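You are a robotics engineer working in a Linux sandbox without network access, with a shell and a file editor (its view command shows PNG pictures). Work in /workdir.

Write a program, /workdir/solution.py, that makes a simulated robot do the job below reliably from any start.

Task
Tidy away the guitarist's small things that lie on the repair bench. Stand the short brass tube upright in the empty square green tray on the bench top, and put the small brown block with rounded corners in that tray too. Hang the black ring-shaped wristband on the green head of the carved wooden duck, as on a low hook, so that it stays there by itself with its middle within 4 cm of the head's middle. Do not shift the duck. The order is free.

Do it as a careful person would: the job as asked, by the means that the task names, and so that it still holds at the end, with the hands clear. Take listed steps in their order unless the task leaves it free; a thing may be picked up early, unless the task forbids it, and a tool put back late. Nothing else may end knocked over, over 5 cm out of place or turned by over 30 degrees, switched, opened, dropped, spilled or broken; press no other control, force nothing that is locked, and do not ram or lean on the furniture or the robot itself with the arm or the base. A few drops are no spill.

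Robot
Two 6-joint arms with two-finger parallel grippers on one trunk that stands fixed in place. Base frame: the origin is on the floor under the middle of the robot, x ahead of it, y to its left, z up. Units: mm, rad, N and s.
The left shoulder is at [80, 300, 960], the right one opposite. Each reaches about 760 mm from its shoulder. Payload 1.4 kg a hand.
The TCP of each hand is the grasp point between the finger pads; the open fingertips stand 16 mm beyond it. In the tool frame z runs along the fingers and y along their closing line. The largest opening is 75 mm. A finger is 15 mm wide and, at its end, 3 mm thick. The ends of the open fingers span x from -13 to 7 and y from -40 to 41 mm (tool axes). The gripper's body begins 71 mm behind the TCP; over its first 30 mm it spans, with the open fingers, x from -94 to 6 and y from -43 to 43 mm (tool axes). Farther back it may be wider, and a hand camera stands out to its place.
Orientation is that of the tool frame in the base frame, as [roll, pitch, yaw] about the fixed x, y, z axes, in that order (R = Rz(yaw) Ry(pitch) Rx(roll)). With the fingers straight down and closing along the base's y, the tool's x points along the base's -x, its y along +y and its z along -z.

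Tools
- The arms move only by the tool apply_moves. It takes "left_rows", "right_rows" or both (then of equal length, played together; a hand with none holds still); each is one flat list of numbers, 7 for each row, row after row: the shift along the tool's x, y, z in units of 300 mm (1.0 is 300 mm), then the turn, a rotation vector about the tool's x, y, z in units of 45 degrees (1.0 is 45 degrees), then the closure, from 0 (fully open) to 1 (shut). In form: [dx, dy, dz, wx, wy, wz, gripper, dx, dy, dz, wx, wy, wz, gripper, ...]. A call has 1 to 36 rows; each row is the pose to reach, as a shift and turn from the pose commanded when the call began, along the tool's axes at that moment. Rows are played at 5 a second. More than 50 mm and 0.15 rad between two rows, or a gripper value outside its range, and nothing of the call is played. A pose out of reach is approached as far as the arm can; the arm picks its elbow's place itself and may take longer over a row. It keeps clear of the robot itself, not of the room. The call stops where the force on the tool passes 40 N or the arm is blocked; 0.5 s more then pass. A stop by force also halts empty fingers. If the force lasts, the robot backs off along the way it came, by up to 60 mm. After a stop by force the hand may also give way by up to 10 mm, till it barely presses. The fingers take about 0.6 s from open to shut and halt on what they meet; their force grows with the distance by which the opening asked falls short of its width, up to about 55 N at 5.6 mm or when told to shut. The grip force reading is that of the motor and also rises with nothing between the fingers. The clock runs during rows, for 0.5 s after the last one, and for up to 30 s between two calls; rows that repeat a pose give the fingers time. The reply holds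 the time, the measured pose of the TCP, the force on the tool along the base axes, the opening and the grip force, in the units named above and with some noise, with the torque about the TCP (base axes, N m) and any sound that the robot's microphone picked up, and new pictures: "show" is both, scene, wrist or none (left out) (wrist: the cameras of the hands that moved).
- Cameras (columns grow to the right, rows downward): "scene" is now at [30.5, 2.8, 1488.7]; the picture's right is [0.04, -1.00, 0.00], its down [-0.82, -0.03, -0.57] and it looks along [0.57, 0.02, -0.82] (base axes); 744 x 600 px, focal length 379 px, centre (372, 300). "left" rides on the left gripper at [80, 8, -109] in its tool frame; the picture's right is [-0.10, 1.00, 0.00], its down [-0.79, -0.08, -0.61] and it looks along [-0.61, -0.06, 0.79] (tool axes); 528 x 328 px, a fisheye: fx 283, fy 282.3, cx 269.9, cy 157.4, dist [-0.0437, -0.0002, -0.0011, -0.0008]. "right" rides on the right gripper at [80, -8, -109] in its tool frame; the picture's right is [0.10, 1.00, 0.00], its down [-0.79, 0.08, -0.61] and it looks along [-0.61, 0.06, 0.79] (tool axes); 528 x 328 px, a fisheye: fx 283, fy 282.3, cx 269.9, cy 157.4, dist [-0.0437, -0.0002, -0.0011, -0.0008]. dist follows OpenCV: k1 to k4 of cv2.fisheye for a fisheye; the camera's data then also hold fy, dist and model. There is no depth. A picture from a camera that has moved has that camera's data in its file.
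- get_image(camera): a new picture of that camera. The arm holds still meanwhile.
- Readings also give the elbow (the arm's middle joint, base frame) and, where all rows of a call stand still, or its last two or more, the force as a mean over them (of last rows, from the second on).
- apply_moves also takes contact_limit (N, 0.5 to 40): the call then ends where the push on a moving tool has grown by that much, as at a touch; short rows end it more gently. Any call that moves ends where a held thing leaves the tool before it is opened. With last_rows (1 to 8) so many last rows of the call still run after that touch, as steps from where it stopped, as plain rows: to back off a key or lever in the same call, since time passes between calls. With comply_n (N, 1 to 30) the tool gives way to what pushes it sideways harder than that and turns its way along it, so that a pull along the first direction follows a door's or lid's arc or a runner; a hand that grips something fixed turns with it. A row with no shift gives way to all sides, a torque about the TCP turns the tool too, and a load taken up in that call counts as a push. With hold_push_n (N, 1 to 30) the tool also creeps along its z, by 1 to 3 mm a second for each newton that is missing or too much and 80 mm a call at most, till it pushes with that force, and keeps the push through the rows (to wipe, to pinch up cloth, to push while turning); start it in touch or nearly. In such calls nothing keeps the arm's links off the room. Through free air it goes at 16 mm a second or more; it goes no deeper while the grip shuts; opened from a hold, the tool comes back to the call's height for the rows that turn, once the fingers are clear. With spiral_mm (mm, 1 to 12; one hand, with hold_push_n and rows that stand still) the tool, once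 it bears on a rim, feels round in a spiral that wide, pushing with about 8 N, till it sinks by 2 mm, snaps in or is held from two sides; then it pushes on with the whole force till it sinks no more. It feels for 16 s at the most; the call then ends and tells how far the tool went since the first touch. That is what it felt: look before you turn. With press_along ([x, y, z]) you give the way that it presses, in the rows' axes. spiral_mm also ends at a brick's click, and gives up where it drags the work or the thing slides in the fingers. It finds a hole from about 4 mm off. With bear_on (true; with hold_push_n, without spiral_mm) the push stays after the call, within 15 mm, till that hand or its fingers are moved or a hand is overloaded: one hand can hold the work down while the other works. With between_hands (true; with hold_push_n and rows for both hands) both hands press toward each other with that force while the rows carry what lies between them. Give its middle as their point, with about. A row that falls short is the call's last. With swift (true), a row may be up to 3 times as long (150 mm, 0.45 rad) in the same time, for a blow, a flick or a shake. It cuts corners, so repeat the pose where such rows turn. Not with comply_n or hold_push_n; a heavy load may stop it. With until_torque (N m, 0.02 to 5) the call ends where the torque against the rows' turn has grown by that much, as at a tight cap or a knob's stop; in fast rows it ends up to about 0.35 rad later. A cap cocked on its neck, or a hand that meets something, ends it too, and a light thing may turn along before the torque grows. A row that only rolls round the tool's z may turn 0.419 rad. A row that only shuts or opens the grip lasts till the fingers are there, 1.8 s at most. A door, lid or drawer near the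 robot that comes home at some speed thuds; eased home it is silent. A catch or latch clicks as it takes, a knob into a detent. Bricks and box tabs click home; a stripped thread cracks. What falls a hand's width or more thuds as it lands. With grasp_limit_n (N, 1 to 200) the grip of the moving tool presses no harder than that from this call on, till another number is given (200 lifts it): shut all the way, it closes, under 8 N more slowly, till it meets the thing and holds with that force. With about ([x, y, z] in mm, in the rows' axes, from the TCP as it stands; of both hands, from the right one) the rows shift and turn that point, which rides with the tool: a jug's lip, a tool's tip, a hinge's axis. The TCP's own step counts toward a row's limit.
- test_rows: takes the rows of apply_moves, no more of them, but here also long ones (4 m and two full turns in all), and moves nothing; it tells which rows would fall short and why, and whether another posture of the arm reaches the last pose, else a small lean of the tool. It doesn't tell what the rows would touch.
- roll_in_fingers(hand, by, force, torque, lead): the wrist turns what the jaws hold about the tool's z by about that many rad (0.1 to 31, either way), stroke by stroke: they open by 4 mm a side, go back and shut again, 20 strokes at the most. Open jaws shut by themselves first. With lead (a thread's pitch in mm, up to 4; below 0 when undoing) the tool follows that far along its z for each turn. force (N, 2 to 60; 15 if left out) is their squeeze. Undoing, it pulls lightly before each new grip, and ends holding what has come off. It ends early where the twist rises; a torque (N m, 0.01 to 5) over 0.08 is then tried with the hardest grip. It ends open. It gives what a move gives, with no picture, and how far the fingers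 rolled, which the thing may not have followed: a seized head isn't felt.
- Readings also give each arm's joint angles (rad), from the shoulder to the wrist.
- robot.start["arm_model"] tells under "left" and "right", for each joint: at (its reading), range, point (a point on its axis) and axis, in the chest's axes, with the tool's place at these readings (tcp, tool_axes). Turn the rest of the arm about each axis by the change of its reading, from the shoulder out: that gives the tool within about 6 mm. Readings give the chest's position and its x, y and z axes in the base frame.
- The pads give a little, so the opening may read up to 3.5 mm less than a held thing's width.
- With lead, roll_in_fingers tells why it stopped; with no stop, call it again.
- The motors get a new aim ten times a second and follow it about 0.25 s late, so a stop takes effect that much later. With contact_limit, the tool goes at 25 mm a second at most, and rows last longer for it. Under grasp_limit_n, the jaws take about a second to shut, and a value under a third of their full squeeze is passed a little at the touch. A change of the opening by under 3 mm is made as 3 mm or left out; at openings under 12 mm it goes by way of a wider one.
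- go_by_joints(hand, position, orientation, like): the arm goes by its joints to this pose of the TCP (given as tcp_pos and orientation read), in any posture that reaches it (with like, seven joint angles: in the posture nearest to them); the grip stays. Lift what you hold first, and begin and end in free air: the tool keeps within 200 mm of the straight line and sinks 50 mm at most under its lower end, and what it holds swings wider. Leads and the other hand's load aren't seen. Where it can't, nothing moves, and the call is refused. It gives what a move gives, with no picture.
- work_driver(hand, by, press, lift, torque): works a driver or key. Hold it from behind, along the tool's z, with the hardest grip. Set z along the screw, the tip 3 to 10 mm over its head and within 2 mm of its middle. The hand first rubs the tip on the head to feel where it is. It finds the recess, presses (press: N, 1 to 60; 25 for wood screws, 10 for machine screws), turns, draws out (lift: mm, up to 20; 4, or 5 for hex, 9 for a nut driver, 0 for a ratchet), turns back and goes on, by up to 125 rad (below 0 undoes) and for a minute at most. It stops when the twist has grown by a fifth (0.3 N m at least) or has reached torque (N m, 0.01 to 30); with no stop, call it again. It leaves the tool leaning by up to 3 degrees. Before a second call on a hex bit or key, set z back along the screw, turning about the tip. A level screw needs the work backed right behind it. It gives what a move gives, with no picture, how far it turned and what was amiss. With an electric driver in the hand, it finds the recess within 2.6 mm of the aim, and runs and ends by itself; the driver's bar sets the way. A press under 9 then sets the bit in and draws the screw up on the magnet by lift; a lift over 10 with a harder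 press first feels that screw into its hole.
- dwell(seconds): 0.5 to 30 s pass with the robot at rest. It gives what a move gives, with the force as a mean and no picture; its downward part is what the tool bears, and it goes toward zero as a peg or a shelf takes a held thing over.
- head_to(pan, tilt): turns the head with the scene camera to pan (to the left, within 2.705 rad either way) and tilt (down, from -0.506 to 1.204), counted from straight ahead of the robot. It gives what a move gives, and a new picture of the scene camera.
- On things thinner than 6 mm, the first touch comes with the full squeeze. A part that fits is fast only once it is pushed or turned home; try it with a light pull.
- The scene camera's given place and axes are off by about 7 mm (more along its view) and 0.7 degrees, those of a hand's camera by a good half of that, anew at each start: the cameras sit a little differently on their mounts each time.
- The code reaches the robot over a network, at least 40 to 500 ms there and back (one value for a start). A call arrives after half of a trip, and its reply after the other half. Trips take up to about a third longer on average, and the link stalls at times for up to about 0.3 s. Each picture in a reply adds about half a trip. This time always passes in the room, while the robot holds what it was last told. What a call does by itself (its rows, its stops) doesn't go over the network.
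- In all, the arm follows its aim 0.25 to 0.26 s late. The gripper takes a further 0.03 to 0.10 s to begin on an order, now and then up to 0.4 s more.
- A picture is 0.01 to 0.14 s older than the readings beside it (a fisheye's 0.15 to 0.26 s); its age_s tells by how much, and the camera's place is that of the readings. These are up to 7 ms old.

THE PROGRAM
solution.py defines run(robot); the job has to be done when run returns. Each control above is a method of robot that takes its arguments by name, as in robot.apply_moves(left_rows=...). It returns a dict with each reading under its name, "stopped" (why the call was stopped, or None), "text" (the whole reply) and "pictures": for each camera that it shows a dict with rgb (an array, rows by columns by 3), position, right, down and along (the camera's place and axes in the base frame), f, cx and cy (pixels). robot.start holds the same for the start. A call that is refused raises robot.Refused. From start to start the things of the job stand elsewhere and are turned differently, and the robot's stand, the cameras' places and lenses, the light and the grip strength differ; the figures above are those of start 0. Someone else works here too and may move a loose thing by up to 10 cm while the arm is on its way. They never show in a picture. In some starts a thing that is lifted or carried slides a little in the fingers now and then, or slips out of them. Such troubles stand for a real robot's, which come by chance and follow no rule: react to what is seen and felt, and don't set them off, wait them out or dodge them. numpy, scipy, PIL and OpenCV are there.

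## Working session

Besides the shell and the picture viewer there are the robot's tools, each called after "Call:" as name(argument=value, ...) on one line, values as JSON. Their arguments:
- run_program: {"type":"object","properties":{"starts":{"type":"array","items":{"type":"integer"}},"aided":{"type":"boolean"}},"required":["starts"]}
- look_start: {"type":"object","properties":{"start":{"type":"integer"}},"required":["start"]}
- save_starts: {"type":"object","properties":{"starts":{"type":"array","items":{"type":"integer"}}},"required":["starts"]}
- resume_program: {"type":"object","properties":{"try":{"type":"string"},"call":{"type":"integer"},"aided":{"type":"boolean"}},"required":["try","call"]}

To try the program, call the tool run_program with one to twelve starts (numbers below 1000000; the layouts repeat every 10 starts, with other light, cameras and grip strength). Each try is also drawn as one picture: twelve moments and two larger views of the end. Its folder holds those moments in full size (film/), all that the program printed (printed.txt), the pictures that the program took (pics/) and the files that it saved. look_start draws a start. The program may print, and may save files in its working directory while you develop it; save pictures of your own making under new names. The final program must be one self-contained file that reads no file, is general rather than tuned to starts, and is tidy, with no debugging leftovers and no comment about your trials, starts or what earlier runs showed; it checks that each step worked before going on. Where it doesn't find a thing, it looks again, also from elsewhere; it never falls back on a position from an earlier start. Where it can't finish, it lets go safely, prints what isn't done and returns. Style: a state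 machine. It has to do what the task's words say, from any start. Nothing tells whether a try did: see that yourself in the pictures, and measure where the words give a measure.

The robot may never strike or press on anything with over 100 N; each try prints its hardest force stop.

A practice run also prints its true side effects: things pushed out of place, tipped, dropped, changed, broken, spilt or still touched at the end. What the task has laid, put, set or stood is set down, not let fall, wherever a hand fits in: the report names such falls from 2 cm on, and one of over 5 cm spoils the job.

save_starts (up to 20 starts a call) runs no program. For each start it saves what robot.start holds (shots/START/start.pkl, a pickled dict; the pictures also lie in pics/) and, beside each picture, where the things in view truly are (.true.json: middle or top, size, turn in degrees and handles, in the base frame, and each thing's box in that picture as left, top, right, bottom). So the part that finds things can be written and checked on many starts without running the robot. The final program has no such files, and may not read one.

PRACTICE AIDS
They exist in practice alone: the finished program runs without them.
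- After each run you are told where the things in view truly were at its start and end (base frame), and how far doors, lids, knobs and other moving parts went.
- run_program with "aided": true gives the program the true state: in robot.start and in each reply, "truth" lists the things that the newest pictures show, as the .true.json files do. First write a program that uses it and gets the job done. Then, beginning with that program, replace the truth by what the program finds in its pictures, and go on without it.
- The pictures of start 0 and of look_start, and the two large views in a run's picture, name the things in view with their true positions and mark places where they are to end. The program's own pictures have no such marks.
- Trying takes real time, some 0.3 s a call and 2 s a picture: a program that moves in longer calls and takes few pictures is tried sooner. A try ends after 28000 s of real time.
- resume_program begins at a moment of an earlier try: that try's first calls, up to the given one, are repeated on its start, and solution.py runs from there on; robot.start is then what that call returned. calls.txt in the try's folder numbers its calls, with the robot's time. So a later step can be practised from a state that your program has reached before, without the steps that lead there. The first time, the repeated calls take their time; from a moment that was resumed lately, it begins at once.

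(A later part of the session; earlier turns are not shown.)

```bash
cd /workdir && ls -la . src w && wc -l src/*.py
```

```text
.:
total 40
drwxr-xr-x  8 agent agent 4096 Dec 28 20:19 .
drwxr-xr-x 22 root  root  4096 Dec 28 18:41 ..
-rw-r--r--  1 agent agent    0 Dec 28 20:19 log.txt
drwxr-xr-x  2 agent agent 4096 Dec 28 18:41 pics
drwxr-xr-x 33 agent agent 4096 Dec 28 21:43 runs
drwxr-xr-x 22 agent agent 4096 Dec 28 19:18 shots
-rw-r--r--  1 agent agent  825 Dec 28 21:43 solution.py
drwxr-xr-x  2 agent agent 4096 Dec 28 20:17 src
drwxr-xr-x  3 agent agent 4096 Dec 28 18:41 start0
drwxr-xr-x  3 agent agent 4096 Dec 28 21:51 w

src:
total 76
drwxr-xr-x 2 agent agent  4096 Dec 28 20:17 .
drwxr-xr-x 8 agent agent  4096 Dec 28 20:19 ..
-rw-r--r-- 1 agent agent  3118 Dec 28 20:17 a_geom.py
-rw-r--r-- 1 agent agent  5999 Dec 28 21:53 b_shapes.py
-rw-r--r-- 1 agent agent 13146 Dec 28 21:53 c_vision.py
-rw-r--r-- 1 agent agent  7205 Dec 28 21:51 d_arm.py
-rw-r--r-- 1 agent agent  5891 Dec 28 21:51 e_bench.py
-rw-r--r-- 1 agent agent  9760 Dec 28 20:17 f_plan.py
-rw-r--r-- 1 agent agent 10355 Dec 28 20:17 g_job.py

w:
total 179492
drwxr-xr-x 3 agent agent      4096 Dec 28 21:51 .
drwxr-xr-x 8 agent agent      4096 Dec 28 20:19 ..
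-rw-r--r-- 1 agent agent      1391 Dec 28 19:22 base.py
-rw-r--r-- 1 agent agent      1141 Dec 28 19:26 cam.py
-rw-r--r-- 1 agent agent       705 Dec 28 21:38 data.py
-rw-r--r-- 1 agent agent       276 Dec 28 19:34 dev.py
-rw-r--r-- 1 agent agent      1965 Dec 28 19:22 e1.py
-rw-r--r-- 1 agent agent      1411 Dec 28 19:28 e2.py
-rw-r--r-- 1 agent agent   1464778 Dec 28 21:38 edges.pkl
-rw-r--r-- 1 agent agent    148437 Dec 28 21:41 ev1.pkl
-rw-r--r-- 1 agent agent      1987 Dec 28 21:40 ev1.py
-rw-r--r-- 1 agent agent      1201 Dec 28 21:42 ev2.py
-rw-r--r-- 1 agent agent      2289 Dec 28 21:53 ev3.py
-rw-r--r-- 1 agent agent      1199 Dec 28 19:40 f1.py
-rw-r--r-- 1 agent agent      2248 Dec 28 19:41 f2.py
-rw-r--r-- 1 agent agent      1940 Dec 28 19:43 f3.py
-rw-r--r-- 1 agent agent      1823 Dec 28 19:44 f4.py
-rw-r--r-- 1 agent agent 103973806 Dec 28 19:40 fingers.pkl
-rw-r--r-- 1 agent agent      1098 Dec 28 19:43 fitlib.py
-rw-r--r-- 1 agent agent       423 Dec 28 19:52 h1.py
-rw-r--r-- 1 agent agent       429 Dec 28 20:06 k1.py
-rw-r--r-- 1 agent agent      1566 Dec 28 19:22 kin.py
-rw-r--r-- 1 agent agent      2014 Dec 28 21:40 label.py
-rw-r--r-- 1 agent agent    515420 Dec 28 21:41 labels.pkl
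-rw-r--r-- 1 agent agent      3744 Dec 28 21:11 log.py
-rwxr-xr-x 1 agent agent        75 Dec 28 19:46 mk.sh
-rw-r--r-- 1 agent agent      1113 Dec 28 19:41 mounts.pkl
-rw-r--r-- 1 agent agent       917 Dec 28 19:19 ov.py
-rw-r--r-- 1 agent agent   2460022 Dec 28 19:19 ov0.png
-rw-r--r-- 1 agent agent   2439820 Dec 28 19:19 ov1.png
-rw-r--r-- 1 agent agent   2500439 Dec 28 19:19 ov2.png
-rw-r--r-- 1 agent agent    850871 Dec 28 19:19 ov3.png
-rw-r--r-- 1 agent agent       872 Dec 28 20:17 p1.py
-rw-r--r-- 1 agent agent       546 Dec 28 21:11 replay.py
-rw-r--r-- 1 agent agent   3212068 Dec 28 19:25 s1.png
-rw-r--r-- 1 agent agent   1034244 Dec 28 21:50 sheet.png
-rw-r--r-- 1 agent agent       748 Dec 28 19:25 sheet.py
-rw-r--r-- 1 agent agent      2088 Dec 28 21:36 snap.py
-rw-r--r-- 1 agent agent  62593897 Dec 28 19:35 solved.pkl
-rw-r--r-- 1 agent agent     60030 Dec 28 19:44 solved2.pkl
drwxr-xr-x 2 agent agent      4096 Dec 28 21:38 src_v1
-rw-r--r-- 1 agent agent       719 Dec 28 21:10 t1.py
-rw-r--r-- 1 agent agent       961 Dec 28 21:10 t2.py
-rw-r--r-- 1 agent agent       353 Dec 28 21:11 t3.py
-rw-r--r-- 1 agent agent       491 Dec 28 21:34 t4.py
-rw-r--r-- 1 agent agent      1009 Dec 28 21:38 t5.py
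-rw-r--r-- 1 agent agent      1050 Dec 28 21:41 t6.py
-rw-r--r-- 1 agent agent       912 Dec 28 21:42 t7.py
-rw-r--r-- 1 agent agent       893 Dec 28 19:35 t8.py
-rw-r--r-- 1 agent agent      4310 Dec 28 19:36 t9.py
-rw-r--r-- 1 agent agent       643 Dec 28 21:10 tones.py
-rw-r--r-- 1 agent agent      2579 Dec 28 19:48 x1.py
-rw-r--r-- 1 agent agent      3242 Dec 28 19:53 x2.py
-rw-r--r-- 1 agent agent      2978 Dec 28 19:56 x3.py
-rw-r--r-- 1 agent agent      3749 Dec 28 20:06 x4.py
-rw-r--r-- 1 agent agent    689734 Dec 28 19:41 z.png
-rw-r--r-- 1 agent agent   1650449 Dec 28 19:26 z2.png
  109 src/a_geom.py
  106 src/b_shapes.py
  245 src/c_vision.py
  155 src/d_arm.py
  114 src/e_bench.py
  174 src/f_plan.py
  233 src/g_job.py
 1136 total
```

```bash
cd /workdir && cat src/a_*.py src/b_*.py
```

```text
import cv2
import numpy as np
from scipy.spatial import ConvexHull
from scipy.spatial.transform import Rotation

BENCH = 850.0
UP = np.array([0.0, 0.0, 1.0])
DEG = np.pi / 180
DESTINATION = {"block": "tray", "tube": "tray", "band": "duck"}


# ---------------------------------------------------------------- geometry

def turn(vector):
    return Rotation.from_rotvec(vector).as_matrix()


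def turn_vector(matrix):
    return Rotation.from_matrix(matrix).as_rotvec()


def orthonormal(axes):
    return Rotation.from_matrix(np.transpose(axes)).as_matrix()


def yawed(angle):
    return turn(np.multiply.outer(angle, UP))


def length(vectors):
    return np.linalg.norm(vectors, axis=-1)


def unit(vectors):
    return vectors / np.maximum(length(vectors), 1e-9)[..., None]


def ramp(value, low, high):
    return np.clip((value - low) / (high - low), 0, 1)


def grid(*axes):
    return np.stack(np.meshgrid(*axes, indexing="ij"), -1).reshape(-1, len(axes)).astype(float)


def circle(radius, z, count=32):
    angle = np.arange(count) * 2 * np.pi / count
    return np.c_[radius * np.cos(angle), radius * np.sin(angle), np.full(count, float(z))]


def cylinder(radius, low, high, count=32):
    return np.r_[circle(radius, low, count), circle(radius, high, count)]


def ellipsoid(radii, count=24):
    levels = np.linspace(-np.pi / 2, np.pi / 2, count // 2 + 1)
    return np.concatenate([circle(np.cos(a), np.sin(a), count) for a in levels]) * radii


def rounded_box(low, high, radii):
    corners = grid(*zip(np.add(low, radii), np.subtract(high, radii)))
    return (corners[:, None] + ellipsoid(radii, 12)).reshape(-1, 3)


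class Pose:
    def __init__(self, position, axes=np.eye(3)):
        self.p, self.R = np.array(position, float), np.array(axes, float)

    def __call__(self, points):
        return np.asarray(points) @ self.R.T + self.p

    def __matmul__(self, other):
        return Pose(self(other.p), self.R @ other.R)

    def inverse(self):
        return Pose(-self.p @ self.R, self.R.T)

    def shifted(self, shift):
        return Pose(self.p + shift, self.R)

    def turned(self, vector):
        return Pose(self.p, turn(vector) @ self.R)

    def toward(self, other, share):
        return self.shifted(share * (other.p - self.p)).turned(share * turn_vector(other.R @ self.R.T))

    def gap(self, other):
        """Distance and angle to another pose."""
        return length(other.p - self.p), length(turn_vector(other.R @ self.R.T))


ORIGIN = Pose(np.zeros(3))


class Solid:
    """The convex hull of some points."""

    def __init__(self, points):
        planes = np.unique(ConvexHull(points).equations.round(3), axis=0)
        self.normals, self.offsets = planes[:, :3], planes[:, 3]

    def distance(self, points):
        return (points @ self.normals.T + self.offsets).max(-1)

    def hides(self, eye, points, margin):
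        slope = (points - eye) @ self.normals.T + 1e-9
        cut = (margin - self.normals @ eye - self.offsets) / slope
        enters = np.where(slope < 0, cut, 0).max(-1)
        return enters < np.where(slope > 0, cut, 1).min(-1, initial=1)


# ---------------------------------------------------------------- shapes

class Part:
    """A convex piece of one colour. Its outline counts only where it lies within the parts
    `within` and outside the parts `without`. A hole has the colour outside it. A flat piece
    shows only to a camera that it is `facing`."""

    def __init__(self, colour, points, hole=False, within=(), without=(), facing=None):
        self.colour, self.points = colour, np.asarray(points, float)
        self.hole, self.within, self.without, self.facing = hole, within, without, facing

    def shows(self, eye):
        return self.facing is None or unit(eye - self.points.mean(0)) @ self.facing > 0.25


class Shape:
    """A thing's parts (for outlines), probes (colour, points, weight; for coarse searches),
    solids (for hiding and clearance) and rests (height of its origin, axes, yaws to try)."""

    def __init__(self, parts, probes=(), solids=(), rests=()):
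        self.parts, self.probes, self.rests = parts, probes, rests
        self.solids = [Solid(points) for points in solids]
        self.corners = np.concatenate(solids) if solids else None


def solid_probes(colour, points, margin=8.0):
    points = points[np.linspace(0, len(points) - 1, 23).astype(int)]
    middle = (points.min(0) + points.max(0)) / 2
    spokes = points - middle
    return [(colour, middle + np.r_[spokes * 0.75, spokes[::3] * 0.3], 1.0),
            (colour, points + margin * unit(spokes), -0.8)]


def rest(height, tip=(0, 0, 0), span=1, step=20):
    return height, turn(np.multiply(tip, DEG)), np.arange(0, span, step) * DEG


TUBE_RADIUS, TUBE_BORE, TUBE_LENGTH = 12.5, 9.7, 60.0
BLOCK_SIZE = np.array([50.0, 35.0, 30.0])
BAND_RADIUS, BAND_BORE, BAND_WIDTH = 33.9, 31.7, 14.0
BAND_MIDDLE, BAND_PINCH, TUBE_HOLD = 32.5, 4.0, 12.0
TRAY_INNER, TRAY_HEIGHT, TRAY_FLOOR = 60.0, 50.0, 3.0
HEAD_RADII, HEAD_HEIGHT = np.array([28.7, 19.2, 21.8]), 115.3

TUBE_SKIN = cylinder(TUBE_RADIUS, -TUBE_LENGTH / 2, TUBE_LENGTH / 2)
TUBE_ENDS = [Part(colour, circle(radius, end * TUBE_LENGTH / 2), colour == "brass", [0], facing=end * UP)
             for colour, radius in (("brass", TUBE_RADIUS + 0.3), ("black", TUBE_BORE)) for end in (1, -1)]
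BLOCK_SKIN = rounded_box([-25, -17.5, -8.6], [25, 17.5, 15], [5.8, 5.8, 5.8])
TRAY_SKIN = np.r_[rounded_box([-65.6, -65.6, 23], [65.6, 65.6, 23], [7.4, 7.4, 0]),
                  rounded_box([-63.2, -63.2, -25], [63.2, 63.2, -25], [7.4, 7.4, 0])]
TRAY_WALLS = [grid([TRAY_INNER + 1, 65], [-65, 65], [-25, 25]) @ yawed(a * DEG) for a in (0, 90, 180, 270)]
BAND_WALL = grid([BAND_BORE, BAND_RADIUS], [-8.8, 8.8], [-BAND_WIDTH / 2, BAND_WIDTH / 2])
HEAD_SKIN = ellipsoid(HEAD_RADII)
NECK_SKIN = cylinder(14.4, -50, -10, 16) + [3.6, 0, 0]
BILL_SKIN = np.r_[grid([-26], [-9.7, 9.7], [-8.5, -0.7]), grid([-61], [-9, 9], [-14.6, -12.5])]
BODY_SKIN = np.r_[grid([-28], [-15, 15], [-95, -65]), grid([15, 100], [-45, 45], [-100, -65]),
                  grid([5, 100], [-20, 20], [-HEAD_HEIGHT, -45]), [[162, 0, -35]]]

SHAPES = {
    "tray": Shape([Part("green", TRAY_SKIN)], solid_probes("green", TRAY_SKIN, 20), TRAY_WALLS,
                  [rest(TRAY_HEIGHT / 2, span=90, step=15)]),
    "duck": Shape(
        [Part("green", HEAD_SKIN, without=[1, 2]), Part("green", NECK_SKIN, without=[0, 2]),
         Part("ochre", BILL_SKIN, without=[0])],
        solid_probes("green", HEAD_SKIN) + [("ochre", grid([-56, -46, -36], [-4, 4], [-8]), 0.7),
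                                            ("reddish", grid([50, 75, 100], [-20, 0, 20], [-65]), 0.5)],
        [ellipsoid(HEAD_RADII, 12), NECK_SKIN, BILL_SKIN, BODY_SKIN], [rest(HEAD_HEIGHT, span=360)]),
    "band": Shape(
        [Part("black", cylinder(BAND_RADIUS, -BAND_WIDTH / 2, BAND_WIDTH / 2, 48)),
         Part("black", circle(BAND_BORE, BAND_WIDTH / 2, 48), hole=True, within=[2]),
         Part("black", circle(BAND_BORE, -BAND_WIDTH / 2, 48), hole=True, within=[1])],
        [("black", circle(BAND_BORE + 1, 0, 24), 1.0),
         ("black", np.r_[circle(48, 0, 16), circle(8, 0, 8)], -0.8)],
        [BAND_WALL @ yawed(a * DEG) for a in range(0, 360, 30)], [rest(BAND_WIDTH / 2)]),
    "block": Shape([Part("brown", BLOCK_SKIN)], solid_probes("reddish", BLOCK_SKIN),
                   [grid(*np.outer(BLOCK_SIZE, np.linspace(-0.5, 0.5, 3)))],
                   [rest(15, span=180), rest(15, (180, 0, 0), 180), rest(17.5, (90, 0, 0), 360),
                    rest(25, (0, 90, 0), 360)]),
    "tube": Shape([Part("brass", TUBE_SKIN, without=[1, 2])] + TUBE_ENDS, solid_probes("golden", TUBE_SKIN),
                  [np.concatenate([circle(TUBE_RADIUS, z, 12) for z in np.linspace(-0.5, 0.5, 4) * TUBE_LENGTH])],
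                  [rest(TUBE_LENGTH / 2), rest(TUBE_RADIUS, (0, 90, 0), 180, 15)]),
}

OPEN = 75.0
USUAL_UP = np.array([-np.sin(35 * DEG), 0, -np.cos(35 * DEG)])
FINGER_TIP = np.array([[5.5, 0, 16], [5.5, 2.6, 16], [-5.3, 0, 16.3], [-16.5, 0, 4],
                       [-34.4, 0, -24.6], [8.4, 8.1, -24.6]])
FINGER = np.r_[FINGER_TIP, [[8.4, 22, -55], [8.4, 22, -70], [8.4, 0, -70], [-60, 0, -70]]]
PALM = grid([-94, 10], [-68, 68], [-57, -110])
FINGER_SOLID, PALM_SOLID = Solid(FINGER), Solid(PALM)
FINGER_EDGES = np.concatenate([np.linspace(*ends) for ends in (
    ([6, 0, 16], [8, 0, -55], 8), ([6, 3, 16], [8, 8, -20], 5), ([8, 10, -27], [8, 22, -55], 4),
    ([-6, 0, 16], [-18, 0, 3], 3), ([-6, 3, 16], [-18, 6, 3], 3), ([-23, 0, -5], [-55, 0, -55], 5),
    ([-23, 8, -5], [-55, 20, -55], 5))])
HAND_BODY = np.r_[grid([-94, -60, -26, 8], np.linspace(-60, 60, 5), [-60]), grid([-94, 8], [-60, 0, 60], [-100]),
                  grid([30, 55], [0], [-116]), ellipsoid([15, 23, 15], 8)[7:-7] + [86, 0, -116],
                  np.concatenate([circle(35, z, 6) for z in (-140, -190, -240)]) - [44, 0, 0]]


def finger_poses(opening):
    return [Pose([0, side * opening / 2, 0], np.diag([1, side, 1])) for side in (1, -1)]


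OPEN_TIPS = Shape([Part("grey", pose(FINGER_TIP)) for pose in finger_poses(OPEN)])
```

```bash
cd /workdir && cat src/c_*.py
```

```text
# ---------------------------------------------------------------- vision

# How the tones (light, warm, yellow) change from the surroundings into each colour.
CONTRASTS = {"green": (-1.2, -5, 1), "ochre": (0.5, 1, 2.5), "brass": (0, 0, 2), "brown": (-2, 5, -2),
             "black": (-1.5, 0, 0), "grey": (-2, 0, 0)}


def enclosed(points, polygon):
    """Which image points lie within a convex polygon."""
    edges = np.roll(polygon, -1, 0) - polygon
    spokes = points[:, None] - polygon
    sides = edges[:, 0] * spokes[..., 1] - edges[:, 1] * spokes[..., 0]
    return (sides >= 0).all(1) | (sides <= 0).all(1)


def sample(image, pixels):
    flat = pixels.reshape(-1, 2).astype(np.float32)
    padded = np.resize(flat, (len(flat) // 1024 + 1, 1024, 2))
    values = cv2.remap(image, padded, None, cv2.INTER_LINEAR).reshape(-1, *image.shape[2:])
    return values[:len(flat)].reshape(*pixels.shape[:-1], *image.shape[2:])


def camera_pose(picture):
    return Pose(picture["position"], orthonormal([picture["right"], picture["down"], picture["along"]]))


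class Match:
    """A shape's pose in a picture, how well its visible outline lies on edges of its colour,
    and the share of the outline that is visible."""

    def __init__(self, pose, quality, visible):
        self.pose, self.quality, self.visible = pose, quality, visible


class View:
    """One picture with its camera, and how strongly each pixel has each thing's colour."""

    def __init__(self, picture, camera):
        self.camera = camera
        self.focal = np.array([picture["f"], picture.get("fy", picture["f"])])
        self.centre = np.array([picture["cx"], picture["cy"]]) - 0.5
        self.fisheye = picture.get("dist")
        rgb = picture["rgb"].astype(np.float32)
        self.light = 330 * (rgb / 255) ** 1.5
        self.tones = self.balanced(rgb)
        self.colours = self.classify()
        self.inside = np.ones(rgb.shape[:2], np.float32)
        self.uncovered = self.inside.copy()
        self.screens = []

    def project(self, points, camera=None):
        local = (camera or self.camera).inverse()(points)
        if self.fisheye is None:
            return local[..., :2] / np.maximum(local[..., 2:], 1) * self.focal + self.centre
        angle = np.minimum(np.arctan2(length(local[..., :2]), local[..., 2]), 1.6)
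        radius = angle * np.polyval([*self.fisheye[::-1], 1], angle ** 2)
        return unit(local[..., :2]) * radius[..., None] * self.focal + self.centre

    def balanced(self, rgb):
        """Each pixel's tones, counted from the bench's wood, which takes out light and cast."""
        smooth = cv2.GaussianBlur(rgb, (0, 0), 0.6) + 6
        red, green, blue = np.log(smooth).transpose(2, 0, 1)
        tones = np.dstack([np.log(smooth.mean(2)), red - green, green - blue])
        wood = sample(tones, self.project(grid(np.arange(430, 760, 6), np.arange(-400, 400, 6), [BENCH])))
        wood = wood[(abs(wood[:, 1] - 0.3) < 0.25) & (abs(wood[:, 2] - 0.45) < 0.35)]
        if len(wood) > 20:
            wood = np.median(wood[wood[:, 0] >= np.median(wood[:, 0])], axis=0)
        else:
            wood = np.array([5.0, 0.23, 0.38], np.float32)
        return tones - wood

    def classify(self):
        """Outlines go by loose colours, which hold in shade and gloss; searches go by the strict
        ones, golden and reddish."""
        light, warm, yellow = self.tones.transpose(2, 0, 1)
        brown = ramp(-light, 0.05, 0.25) * ramp(warm, -0.25, -0.1) * ramp(-abs(yellow - 0.05), -0.55, -0.35)
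        return {
            "green": ramp(-warm, 0.03, 0.18) * ramp(yellow - warm, 0, 0.15),
            "ochre": ramp(yellow, 0.15, 0.4) * ramp(warm, -0.1, 0) * ramp(light, -1.2, -0.8),
            "brass": ramp(yellow, 0.25, 0.6),
            "golden": ramp(yellow, 0.6, 0.85),
            "brown": brown,
            "reddish": brown * ramp(warm - yellow, 0.03, 0.16) * ramp(warm, -0.05, 0.05),
            "black": ramp(-light, 0.5, 1.2),
            "grey": ramp(-light, 0.3, 0.9),
        }

    def add_fingers(self, tool, opening):
        """Fingers hide what is behind them, and nothing black shows in front of them."""
        self.screens.append((PALM_SOLID, self.camera.inverse() @ tool))
        for pose in finger_poses(opening):
            self.screens.append((FINGER_SOLID, self.camera.inverse() @ tool @ pose))
            corners = cv2.convexHull(self.project((tool @ pose)(FINGER)).round().astype(np.int32))
            cv2.fillConvexPoly(self.uncovered, corners, 0)
            cv2.polylines(self.uncovered, [corners], True, 0, 4)
        self.colours["black"] *= self.uncovered

    def hidden(self, points, camera, others):
        screens = [(solid, camera @ pose) for solid, pose in self.screens]
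        screens += [(solid, pose) for shape, pose in others for solid in shape.solids]
        hidden = np.zeros(len(points), bool)
        for solid, pose in screens:
            hidden |= solid.hides(pose.inverse()(camera.p), pose.inverse()(points), 1.0)
        return hidden

    def probe(self, shape, placed):
        """How well the probes meet their colours; `placed` takes their points to pixels."""
        return sum(weight * sample(self.colours[colour], placed(points)).mean(-1)
                   for colour, points, weight in shape.probes)

    def likeness(self, shape, pose, others):
        """The same for one pose, by those probes that nothing hides."""
        def placed(points):
            seen = ~self.hidden(pose(points), self.camera, others)
            return self.project(pose(points[seen | ~seen.any()]))
        return self.probe(shape, placed)

    def aim(self, placed):
        """Turns the camera to where the probes of the placed shapes meet their colours best."""
        swing = np.arange(-13, 13.1, 0.65)
        swings = grid(swing, swing, np.linspace(-6, 6, 5)) * DEG
        turns, scores = turn(swings), 0
        for shape, pose in placed:
            local = self.camera.inverse() @ pose
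            scores += self.probe(shape, lambda points: self.project(self.camera(local(points) @ turns)))
        self.camera = self.camera @ ORIGIN.turned(swings[scores.argmax()])

    def spots(self, shape, positions, rotations, count):
        """The positions, well apart, where the shape's probes meet their colours best."""
        colour, points, _ = shape.probes[0]
        near = cv2.dilate(self.colours[colour], np.ones((5, 5)))
        met = sample(near, self.project(positions[:, None] + points[::4] @ rotations[0].T))
        positions = positions[met.mean(1) > 0.15]
        if not len(positions):
            return
        scores = np.max([self.probe(shape, lambda points: self.project(positions[:, None] + points @ R.T))
                         for R in rotations], axis=0)
        enough = max(0.1, 0.4 * scores.max())
        for _ in range(count):
            if scores.max() < enough:
                return
            spot = positions[scores.argmax()]
            scores[length(positions - spot) < 20] = 0
            yield spot

    def outline(self, shape, pose, camera):
        """For each part: colour, points on its outline, and normals that leave the colour."""
        pixels = [self.project(pose(part.points), camera) for part in shape.parts]
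        orders = [cv2.convexHull(each.astype(np.float32), returnPoints=False).ravel() for each in pixels]
        polygons = [each[order] for each, order in zip(pixels, orders)]
        showing = [part.shows(pose.inverse()(camera.p)) for part in shape.parts]
        for index in np.flatnonzero(showing):
            part, order, polygon = shape.parts[index], orders[index], polygons[index]
            edges = np.roll(polygon, -1, 0) - polygon
            lengths = length(edges) + 1e-9
            ends = np.cumsum(lengths)
            count = int(np.clip(ends[-1] / 2.5, 16, 150))
            along = (np.arange(count) + 0.5) / count * ends[-1]
            edge = np.searchsorted(ends, along)
            left = ((ends[edge] - along) / lengths[edge])[:, None]
            corners = part.points[order]
            points = corners[edge] * left + np.roll(corners, -1, 0)[edge] * (1 - left)
            at = polygon[edge] + edges[edge] * (1 - left)
            normals = unit(edges[edge][:, ::-1] * [1, -1])
            normals *= np.sign(((at - polygon.mean(0)) * normals).sum()) * (-1 if part.hole else 1)
            keep = np.ones(count, bool)
            for other in part.within:
                keep &= enclosed(at, polygons[other])
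            for other in part.without:
                keep &= ~(enclosed(at, polygons[other]) & showing[other])
            if keep.any():
                yield part.colour, points[keep], normals[keep]

    def edges(self, colour, at, normals, reach):
        """Along each normal: where the colour ends, how clearly, and whether that is in view."""
        steps = np.arange(-round(2 * reach) - 6, round(2 * reach) + 7) / 2
        pixels = at[:, None] + steps[:, None] * normals[:, None]
        coloured = cv2.blur(sample(self.colours[colour], pixels), (3, 1))
        profile = cv2.blur(sample(self.tones, pixels) @ CONTRASTS[colour], (3, 1))
        free = sample(self.uncovered if colour == "black" else self.inside, pixels)
        free = cv2.erode(free, np.ones((1, 9)))[:, 4:-4] > 0.99
        strength = coloured[:, :-8] * ramp(profile[:, :-8] - profile[:, 8:], 0.2, 1) * free
        light = sample(self.light, pixels)
        contrast = length(light[:, 2:-6] - light[:, 6:-2])
        steps = steps[4:-4]
        best = (strength * (contrast + 5) * np.exp(-0.5 * (steps / reach) ** 2)).argmax(1)
        weight = (strength > 0.02) * contrast ** 3 * (abs(steps - steps[best, None]) < 1.6) + 1e-9
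        offset = (weight * steps).sum(1) / weight.sum(1)
        return offset, strength[np.arange(len(at)), best], free[:, len(steps) // 2]

    def trace(self, shape, pose, camera, others, reach):
        """Rows of outline point, normal, edge pixel and strength, and the match they make."""
        rows = []
        for colour, points, normals in self.outline(shape, pose, camera):
            at = self.project(pose(points), camera)
            offset, strength, free = self.edges(colour, at, normals, reach)
            rows.append(np.c_[points, normals, at + offset[:, None] * normals, strength, offset, free])
        rows = np.concatenate(rows)
        seen = (rows[:, 9] > 0) & ~self.hidden(pose(rows[:, :3]), camera, others)
        blur = max(1.5, self.focal[0] / length(pose.p - camera.p))
        facing = np.c_[np.ones(len(rows)), (rows[:, 3:5] @ circle(1, 0, 12)[:6, :2].T) ** 4][seen]
        support = (rows[seen, 7] * np.exp(-0.5 * (rows[seen, 8] / blur) ** 2)) @ facing / (facing.sum(0) + 1.5)
        quality = (support[0] + support.min()) / 2
        return rows[seen, :8], Match(pose, quality, seen.mean())

    def fit(self, camera, items, camera_spread=np.zeros(6), others=(), rounds=6):
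        """Moves the items (shape, pose, spread) and the camera till outlines lie on edges. A spread
        holds the expected errors along and about the base axes. Gives camera and matches."""
        spread = np.concatenate([camera_spread] + [each for _, _, each in items])
        free = np.flatnonzero(spread)
        starts = [camera] + [pose for _, pose, _ in items]
        change = np.zeros(len(spread))

        def poses(change):
            steps = (change * spread).reshape(-1, 2, 3)
            return [pose.shifted(shift).turned(angle) for pose, (shift, angle) in zip(starts, steps)]

        def traces(reaches):
            camera, *moved = poses(change)
            placed = [(item[0], pose) for item, pose in zip(items, moved)]
            return [self.trace(*each, camera, placed[:i] + placed[i + 1:] + list(others), reaches[i])
                    for i, each in enumerate(placed)]

        def misses(change, tables):
            camera, *moved = poses(change)
            return np.concatenate([((self.project(pose(rows[:, :3]), camera) - rows[:, 5:7]) * rows[:, 3:5]).sum(1)
                                   for pose, rows in zip(moved, tables)])

        doubts = [(each[0] + camera_spread[0]) / length(pose.p - camera.p) + camera_spread[3] for _, pose, each in items]
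        for reaches in np.geomspace(np.clip(1.2 * self.focal[0] * np.array(doubts), 4, 24), 2, rounds):
            tables = [rows for rows, _ in traces(reaches)]
            reach = np.repeat(reaches, [len(rows) for rows in tables])
            strength = np.concatenate(tables)[:, 7]
            miss = misses(change, tables)
            slope = np.array([misses(change + step, tables) - miss
                              for step in 1e-3 * np.eye(len(change))[free]]) * 1e3
            for _ in range(2):
                weight = strength / (1 + (miss / (0.4 * reach)) ** 2) / (0.6 * reach) ** 2
                step = np.linalg.solve((slope * weight) @ slope.T + np.eye(len(free)),
                                       slope @ (weight * miss) + change[free])
                change[free] -= step
                miss = miss - step @ slope
        return poses(change)[0], [match for _, match in traces(reaches)]
```

```bash
cd /workdir && cat src/d_*.py src/e_*.py
```

```text
# ---------------------------------------------------------------- arms

class Trouble(Exception):
    """A step did not go as planned."""


def hand_axes(heading, lean):
    """The fingers lean from straight down towards the heading, and close across it."""
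    return yawed(heading) @ turn([0, -lean, 0]) @ np.diag([-1.0, 1.0, -1.0])


def ahead(tool):
    """The level direction that a hand is heading in."""
    return unit(np.cross(tool.R[:, 1], UP))


class Chain:
    """An arm's kinematics as its motors read it, for many postures at once."""

    def __init__(self, start, side):
        model, chest = start["arm_model"][side], np.array(start["chest position"])
        self.moving = np.ptp(model["range"], axis=1) > 0
        self.zero, self.limits, points, axes = (
            np.array(model[key])[self.moving] for key in ("at", "range", "point", "axis"))
        self.points, self.axes = points + chest, unit(axes)
        self.tool = Pose(model["tcp"] + chest, orthonormal(model["tool_axes"]))

    def forward(self, angles):
        """The tool's positions and axes, and each joint's point and axis."""
        R, shift, points, axes = np.eye(3)[None].repeat(len(angles), 0), 0, [], []
        for point, axis, change in zip(self.points, self.axes, (angles - self.zero).T):
            points.append(R @ point + shift)
            axes.append(R @ axis)
            R = R @ turn(change[:, None] * axis)
            shift = points[-1] - R @ point
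        return R @ self.tool.p + shift, R @ self.tool.R, np.stack(points, 1), np.stack(axes, 1)

    def spare(self, goals):
        """For each goal, how far the joints stay from their limits and from a stretched elbow;
        negative where it is out of reach."""
        positions, rotations = np.array([g.p for g in goals]), np.array([g.R for g in goals])
        angles = np.tile(self.zero, (len(goals), 1))
        for _ in range(14):
            p, R, points, axes = self.forward(angles)
            miss = np.c_[(positions - p) / 200, turn_vector(rotations @ R.transpose(0, 2, 1))]
            slope = np.concatenate([np.cross(axes, p[:, None] - points) / 200, axes], 2)
            step = np.linalg.solve(slope @ slope.transpose(0, 2, 1) + 1e-3 * np.eye(6), slope @ miss[..., None])
            angles += step[..., 0] * 0.4 / np.maximum(0.4, abs(step).max(1))
        spare = np.minimum(angles - self.limits[:, 0], self.limits[:, 1] - angles)
        spare[:, 2] = (angles[:, 2] - 0.4) / 2
        return spare.min(1) - 10 * length(miss)


class Arm:
    """One hand. `slack` takes the tool as read to the tool as it truly stands; `mount` is the
    camera and `grip` the held thing, both in the tool frame."""

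    def __init__(self, robot, side):
        self.robot, self.side = robot, side
        self.outward = 1 if side == "left" else -1
        self.chain = Chain(robot.start, side)
        self.slack, self.mount, self.sighted = ORIGIN, None, ORIGIN
        self.closure, self.held, self.grip, self.held_width = 0.0, None, None, 0.0
        self.note(robot.start)

    def note(self, reply):
        axes = Rotation.from_euler("xyz", reply[f"{self.side}_orientation"]).as_matrix()
        self.reading = Pose(reply[f"{self.side}_tcp_pos"], axes)
        self.opening = reply[f"{self.side}_grip_width"]
        self.angles = np.array(reply[f"{self.side}_joint angles"])[self.chain.moving]

    @property
    def tool(self):
        return self.reading @ self.slack

    @property
    def slipped(self):
        return self.held is not None and self.opening < 0.45 * self.held_width

    def heading(self, point):
        x, y, _ = point - self.chain.points[0]
        return np.arctan2(y, x)

    def spare(self, goals):
        return self.chain.spare([goal @ self.slack.inverse() for goal in goals])

    def bulk(self):
        """Solids round the links and the hand, with room to spare."""
        ball = ellipsoid([1, 1, 1], 8)
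        shoulder, elbow, wrist, hand = self.chain.forward(self.angles[None])[2][0, 1:5]
        fingers = [pose(FINGER) for pose in finger_poses(OPEN + 20)]
        pieces = ([shoulder + 60 * ball, elbow + 95 * ball], [elbow + 95 * ball, wrist + 55 * ball],
                  [wrist + 55 * ball, hand + 65 * ball, self.tool(PALM)],
                  [self.tool(points) for points in [PALM, 45 * ball] + fingers],
                  [self.tool(25 * ball + [x, 0, -116]) for x in (0, 90)])
        return [Solid(np.concatenate(piece)) for piece in pieces]

    def doubt(self):
        """The spread of the camera's pose, which grows with the way since the last sighting."""
        distance, angle = self.sighted.gap(self.reading)
        way = min(distance + 3 * angle / DEG, 450)
        return np.repeat([1 + 0.015 * way, (0.2 + 0.005 * way) * DEG], 3)

    def sight(self, camera):
        """Takes in where the hand's camera truly is."""
        self.slack, self.sighted = self.reading.inverse() @ camera @ self.mount.inverse(), self.reading

    def play(self, poses, **options):
        rows = []
        for pose in poses:
            step = self.slack @ self.tool.inverse() @ pose @ self.slack.inverse()
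            rows += [*step.p / 300, *turn_vector(step.R) / (45 * DEG), self.closure]
        reply = self.robot.apply_moves(**{f"{self.side}_rows": [float(x) for x in rows]}, **options)
        self.note(reply)
        if self.slipped:
            raise Trouble(f"the {self.held} slipped out of the fingers")
        if reply["stopped"]:
            raise Trouble(f"the {self.side} hand was stopped: {reply['stopped']}")
        return reply

    def move(self, goal, pace=25.0):
        """Goes to the goal on a straight line, at `pace` mm a row."""
        distance, angle = self.tool.gap(goal)
        count = int(max(distance / pace, angle / (0.004 * pace))) + 1
        poses = [self.tool.toward(goal, min(1, (row + 1) / count)) for row in range(count + 1)]
        for first in range(0, len(poses), 36):
            self.play(poses[first:first + 36])

    def settle(self, goal, tolerance, most_lag=45):
        """Closes in on the goal till the readings agree, or the hand lags so far behind that it
        must be touching something. Friction can end a long step short or carry it too far, so
        the last stretch is a slow step of its own. Tells how far off the hand is."""
        lag = np.zeros(3)
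        for _ in range(7):
            distance, angle = self.tool.gap(goal)
            if distance < tolerance and angle < 0.01 * tolerance or length(lag) > most_lag:
                break
            far = distance > 14 and tolerance < 4
            aim = self.tool.toward(goal, 1 - 8 / distance) if far else goal
            self.move(aim, 10 if far else 4 * tolerance)
            lag += aim.p - self.tool.p
        return self.tool.gap(goal)[0]

    def go(self, goal, tolerance):
        if self.settle(goal, tolerance) > tolerance + 5:
            raise Trouble(f"the {self.side} hand does not get to its place")

    def set_opening(self, opening, **options):
        self.closure = float(1 - min(opening, OPEN) / OPEN)
        self.play([self.tool] * 5, **options)

    def pictures(self, show):
        return self.play([self.tool], show=show)["pictures"]


# ---------------------------------------------------------------- the bench

GONE, SEEN, SURE = 0.2, 0.3, 0.5


class Bench:
    """Where the things are. A lost thing keeps its last pose as an obstacle till it is found."""

    def __init__(self):
        self.poses, self.lost = {}, set(SHAPES)

    def placed(self, but=()):
        return [(SHAPES[name], pose) for name, pose in self.poses.items() if name not in but]

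    def ground(self, points):
        if "tray" not in self.poses:
            return BENCH
        return BENCH + TRAY_FLOOR * (abs(self.poses["tray"].inverse()(points)[..., :2]).max(-1) < TRAY_INNER)

    def clearance(self, clouds, but=()):
        """For each cloud of points, its distance from the things, up to 50 mm."""
        room = np.full(clouds.shape[:-1], 50.0)
        for shape, pose in self.placed(but):
            local = pose.inverse()(clouds)
            near = ((local > shape.corners.min(0) - 50) & (local < shape.corners.max(0) + 50)).all(-1)
            room[near] = np.min([room[near]] + [solid.distance(local[near]) for solid in shape.solids], axis=0)
        return room.min(-1)

    def done(self, name):
        if self.lost & {name, DESTINATION[name]} or name not in self.poses:
            return False
        pose = self.poses[name]
        if name == "band":
            local = self.poses["duck"].inverse() @ pose
            return length(local.p) < 30 and abs(local.p[:2]).max() < 20
        return self.ground(pose.p) > BENCH and (name == "block" or abs(pose.R[2, 2]) > 0.98)

    @staticmethod
    def spread(name, pose, distance):
        """How far a thing may be from its pose: one that rests only slides and turns."""
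        if name == "band" and pose.p[2] > BENCH + 2 * BAND_WIDTH:
            return np.repeat([min(distance, 4), 0.2], 3)
        is_round = name in ("band", "tube") and abs(pose.R[2, 2]) > 0.9
        return np.array([distance, distance, 0, 0, 0, 0 if is_round else 0.025 * distance])

    def guesses(self, view, name):
        """Lists of poses that a thing may have in a picture, the likeliest list first. Places
        that the camera sees at a flat angle are left out."""
        shape = SHAPES[name]
        places = grid(np.arange(360, 790, 4), np.arange(-480, 480, 4), [BENCH])
        places = places[unit(view.camera.p - places)[:, 2] > 0.45]
        places[:, 2] = BENCH if name in ("tray", "duck") else self.ground(places)
        for height, axes, yaws in shape.rests:
            rotations = yawed(yaws) @ axes
            spots = view.spots(shape, places + height * UP, rotations, 4)
            yield [Pose(spot, R) for spot in spots for R in rotations]
        if name == "band" and "duck" not in self.lost:
            yield [self.poses["duck"] @ Pose([-2, -0.2 * roll, z], turn(np.array([roll, pitch, 0]) * DEG))
                   for roll in (-20, 0, 20) for z, pitch in ((-12, 28), (0, 20), (8, -15))]

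    def search(self, view, name):
        """The best match of a thing anywhere in a picture."""
        shape, but = SHAPES[name], self.lost | {name}
        best, handicap = Match(None, 0, 0), 0
        for poses in self.guesses(view, name):
            for pose in poses:
                item = shape, pose, self.spread(name, pose, 12)
                _, (match,) = view.fit(view.camera, [item], others=self.placed(but), rounds=4)
                if (match.quality > best.quality + handicap and match.visible > 0.3
                        and self.clearance(match.pose(shape.probes[0][1]), but) > -8):
                    best, handicap = match, 0
            if best.quality > 0.75:
                break
            handicap = 0.05
        return best

    def check(self, view, camera_spread, distances):
        """Fits the camera and the things to a picture; `distances` tells how far some things may
        be off. Things that are clearly not at their places count as lost. Gives camera and matches."""
        while names := [name for name in self.poses if name not in self.lost]:
            items = [(SHAPES[name], self.poses[name], self.spread(name, self.poses[name], distances.get(name, 2)))
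                     for name in names]
            camera, matches = view.fit(view.camera, items, camera_spread)
            gone = {name for name, match in zip(names, matches) if match.visible > 0.5 and match.quality < GONE}
            if not gone:
                return camera, dict(zip(names, matches))
            self.lost |= gone
        return view.camera, {}

    def track(self, view, camera_spread, distances):
        """Brings the view's camera and the things' poses up to date. Gives the matches taken."""
        view.camera, matches = self.check(view, camera_spread, distances)
        shown = {name: match for name, match in matches.items()
                 if match.visible > 0.2 and match.quality > (SEEN if name in distances else SURE)}
        self.poses.update({name: match.pose for name, match in shown.items()})
        return shown

    def explore(self, view, camera_spread, wanted):
        """Searches the whole picture for those wanted things that tracking is not sure of."""
        distances = dict.fromkeys(wanted, 8)
        _, matches = self.check(view, camera_spread, distances)
        self.track(view, camera_spread, distances)
        for name in [name for name in SHAPES if name in wanted]:
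            here = matches.get(name, Match(None, 0, 0))
            if here.quality < SURE + 0.1 or here.visible < 0.3:
                match = self.search(view, name)
                if match.quality > (SURE - 0.05 if name in self.lost else max(SURE, here.quality + 0.1)):
                    self.poses[name] = match.pose
                    self.lost.discard(name)
                elif here.quality < SEEN + 0.05 and here.visible > 0.3:
                    self.lost.add(name)
        return self.track(view, camera_spread, distances)
```

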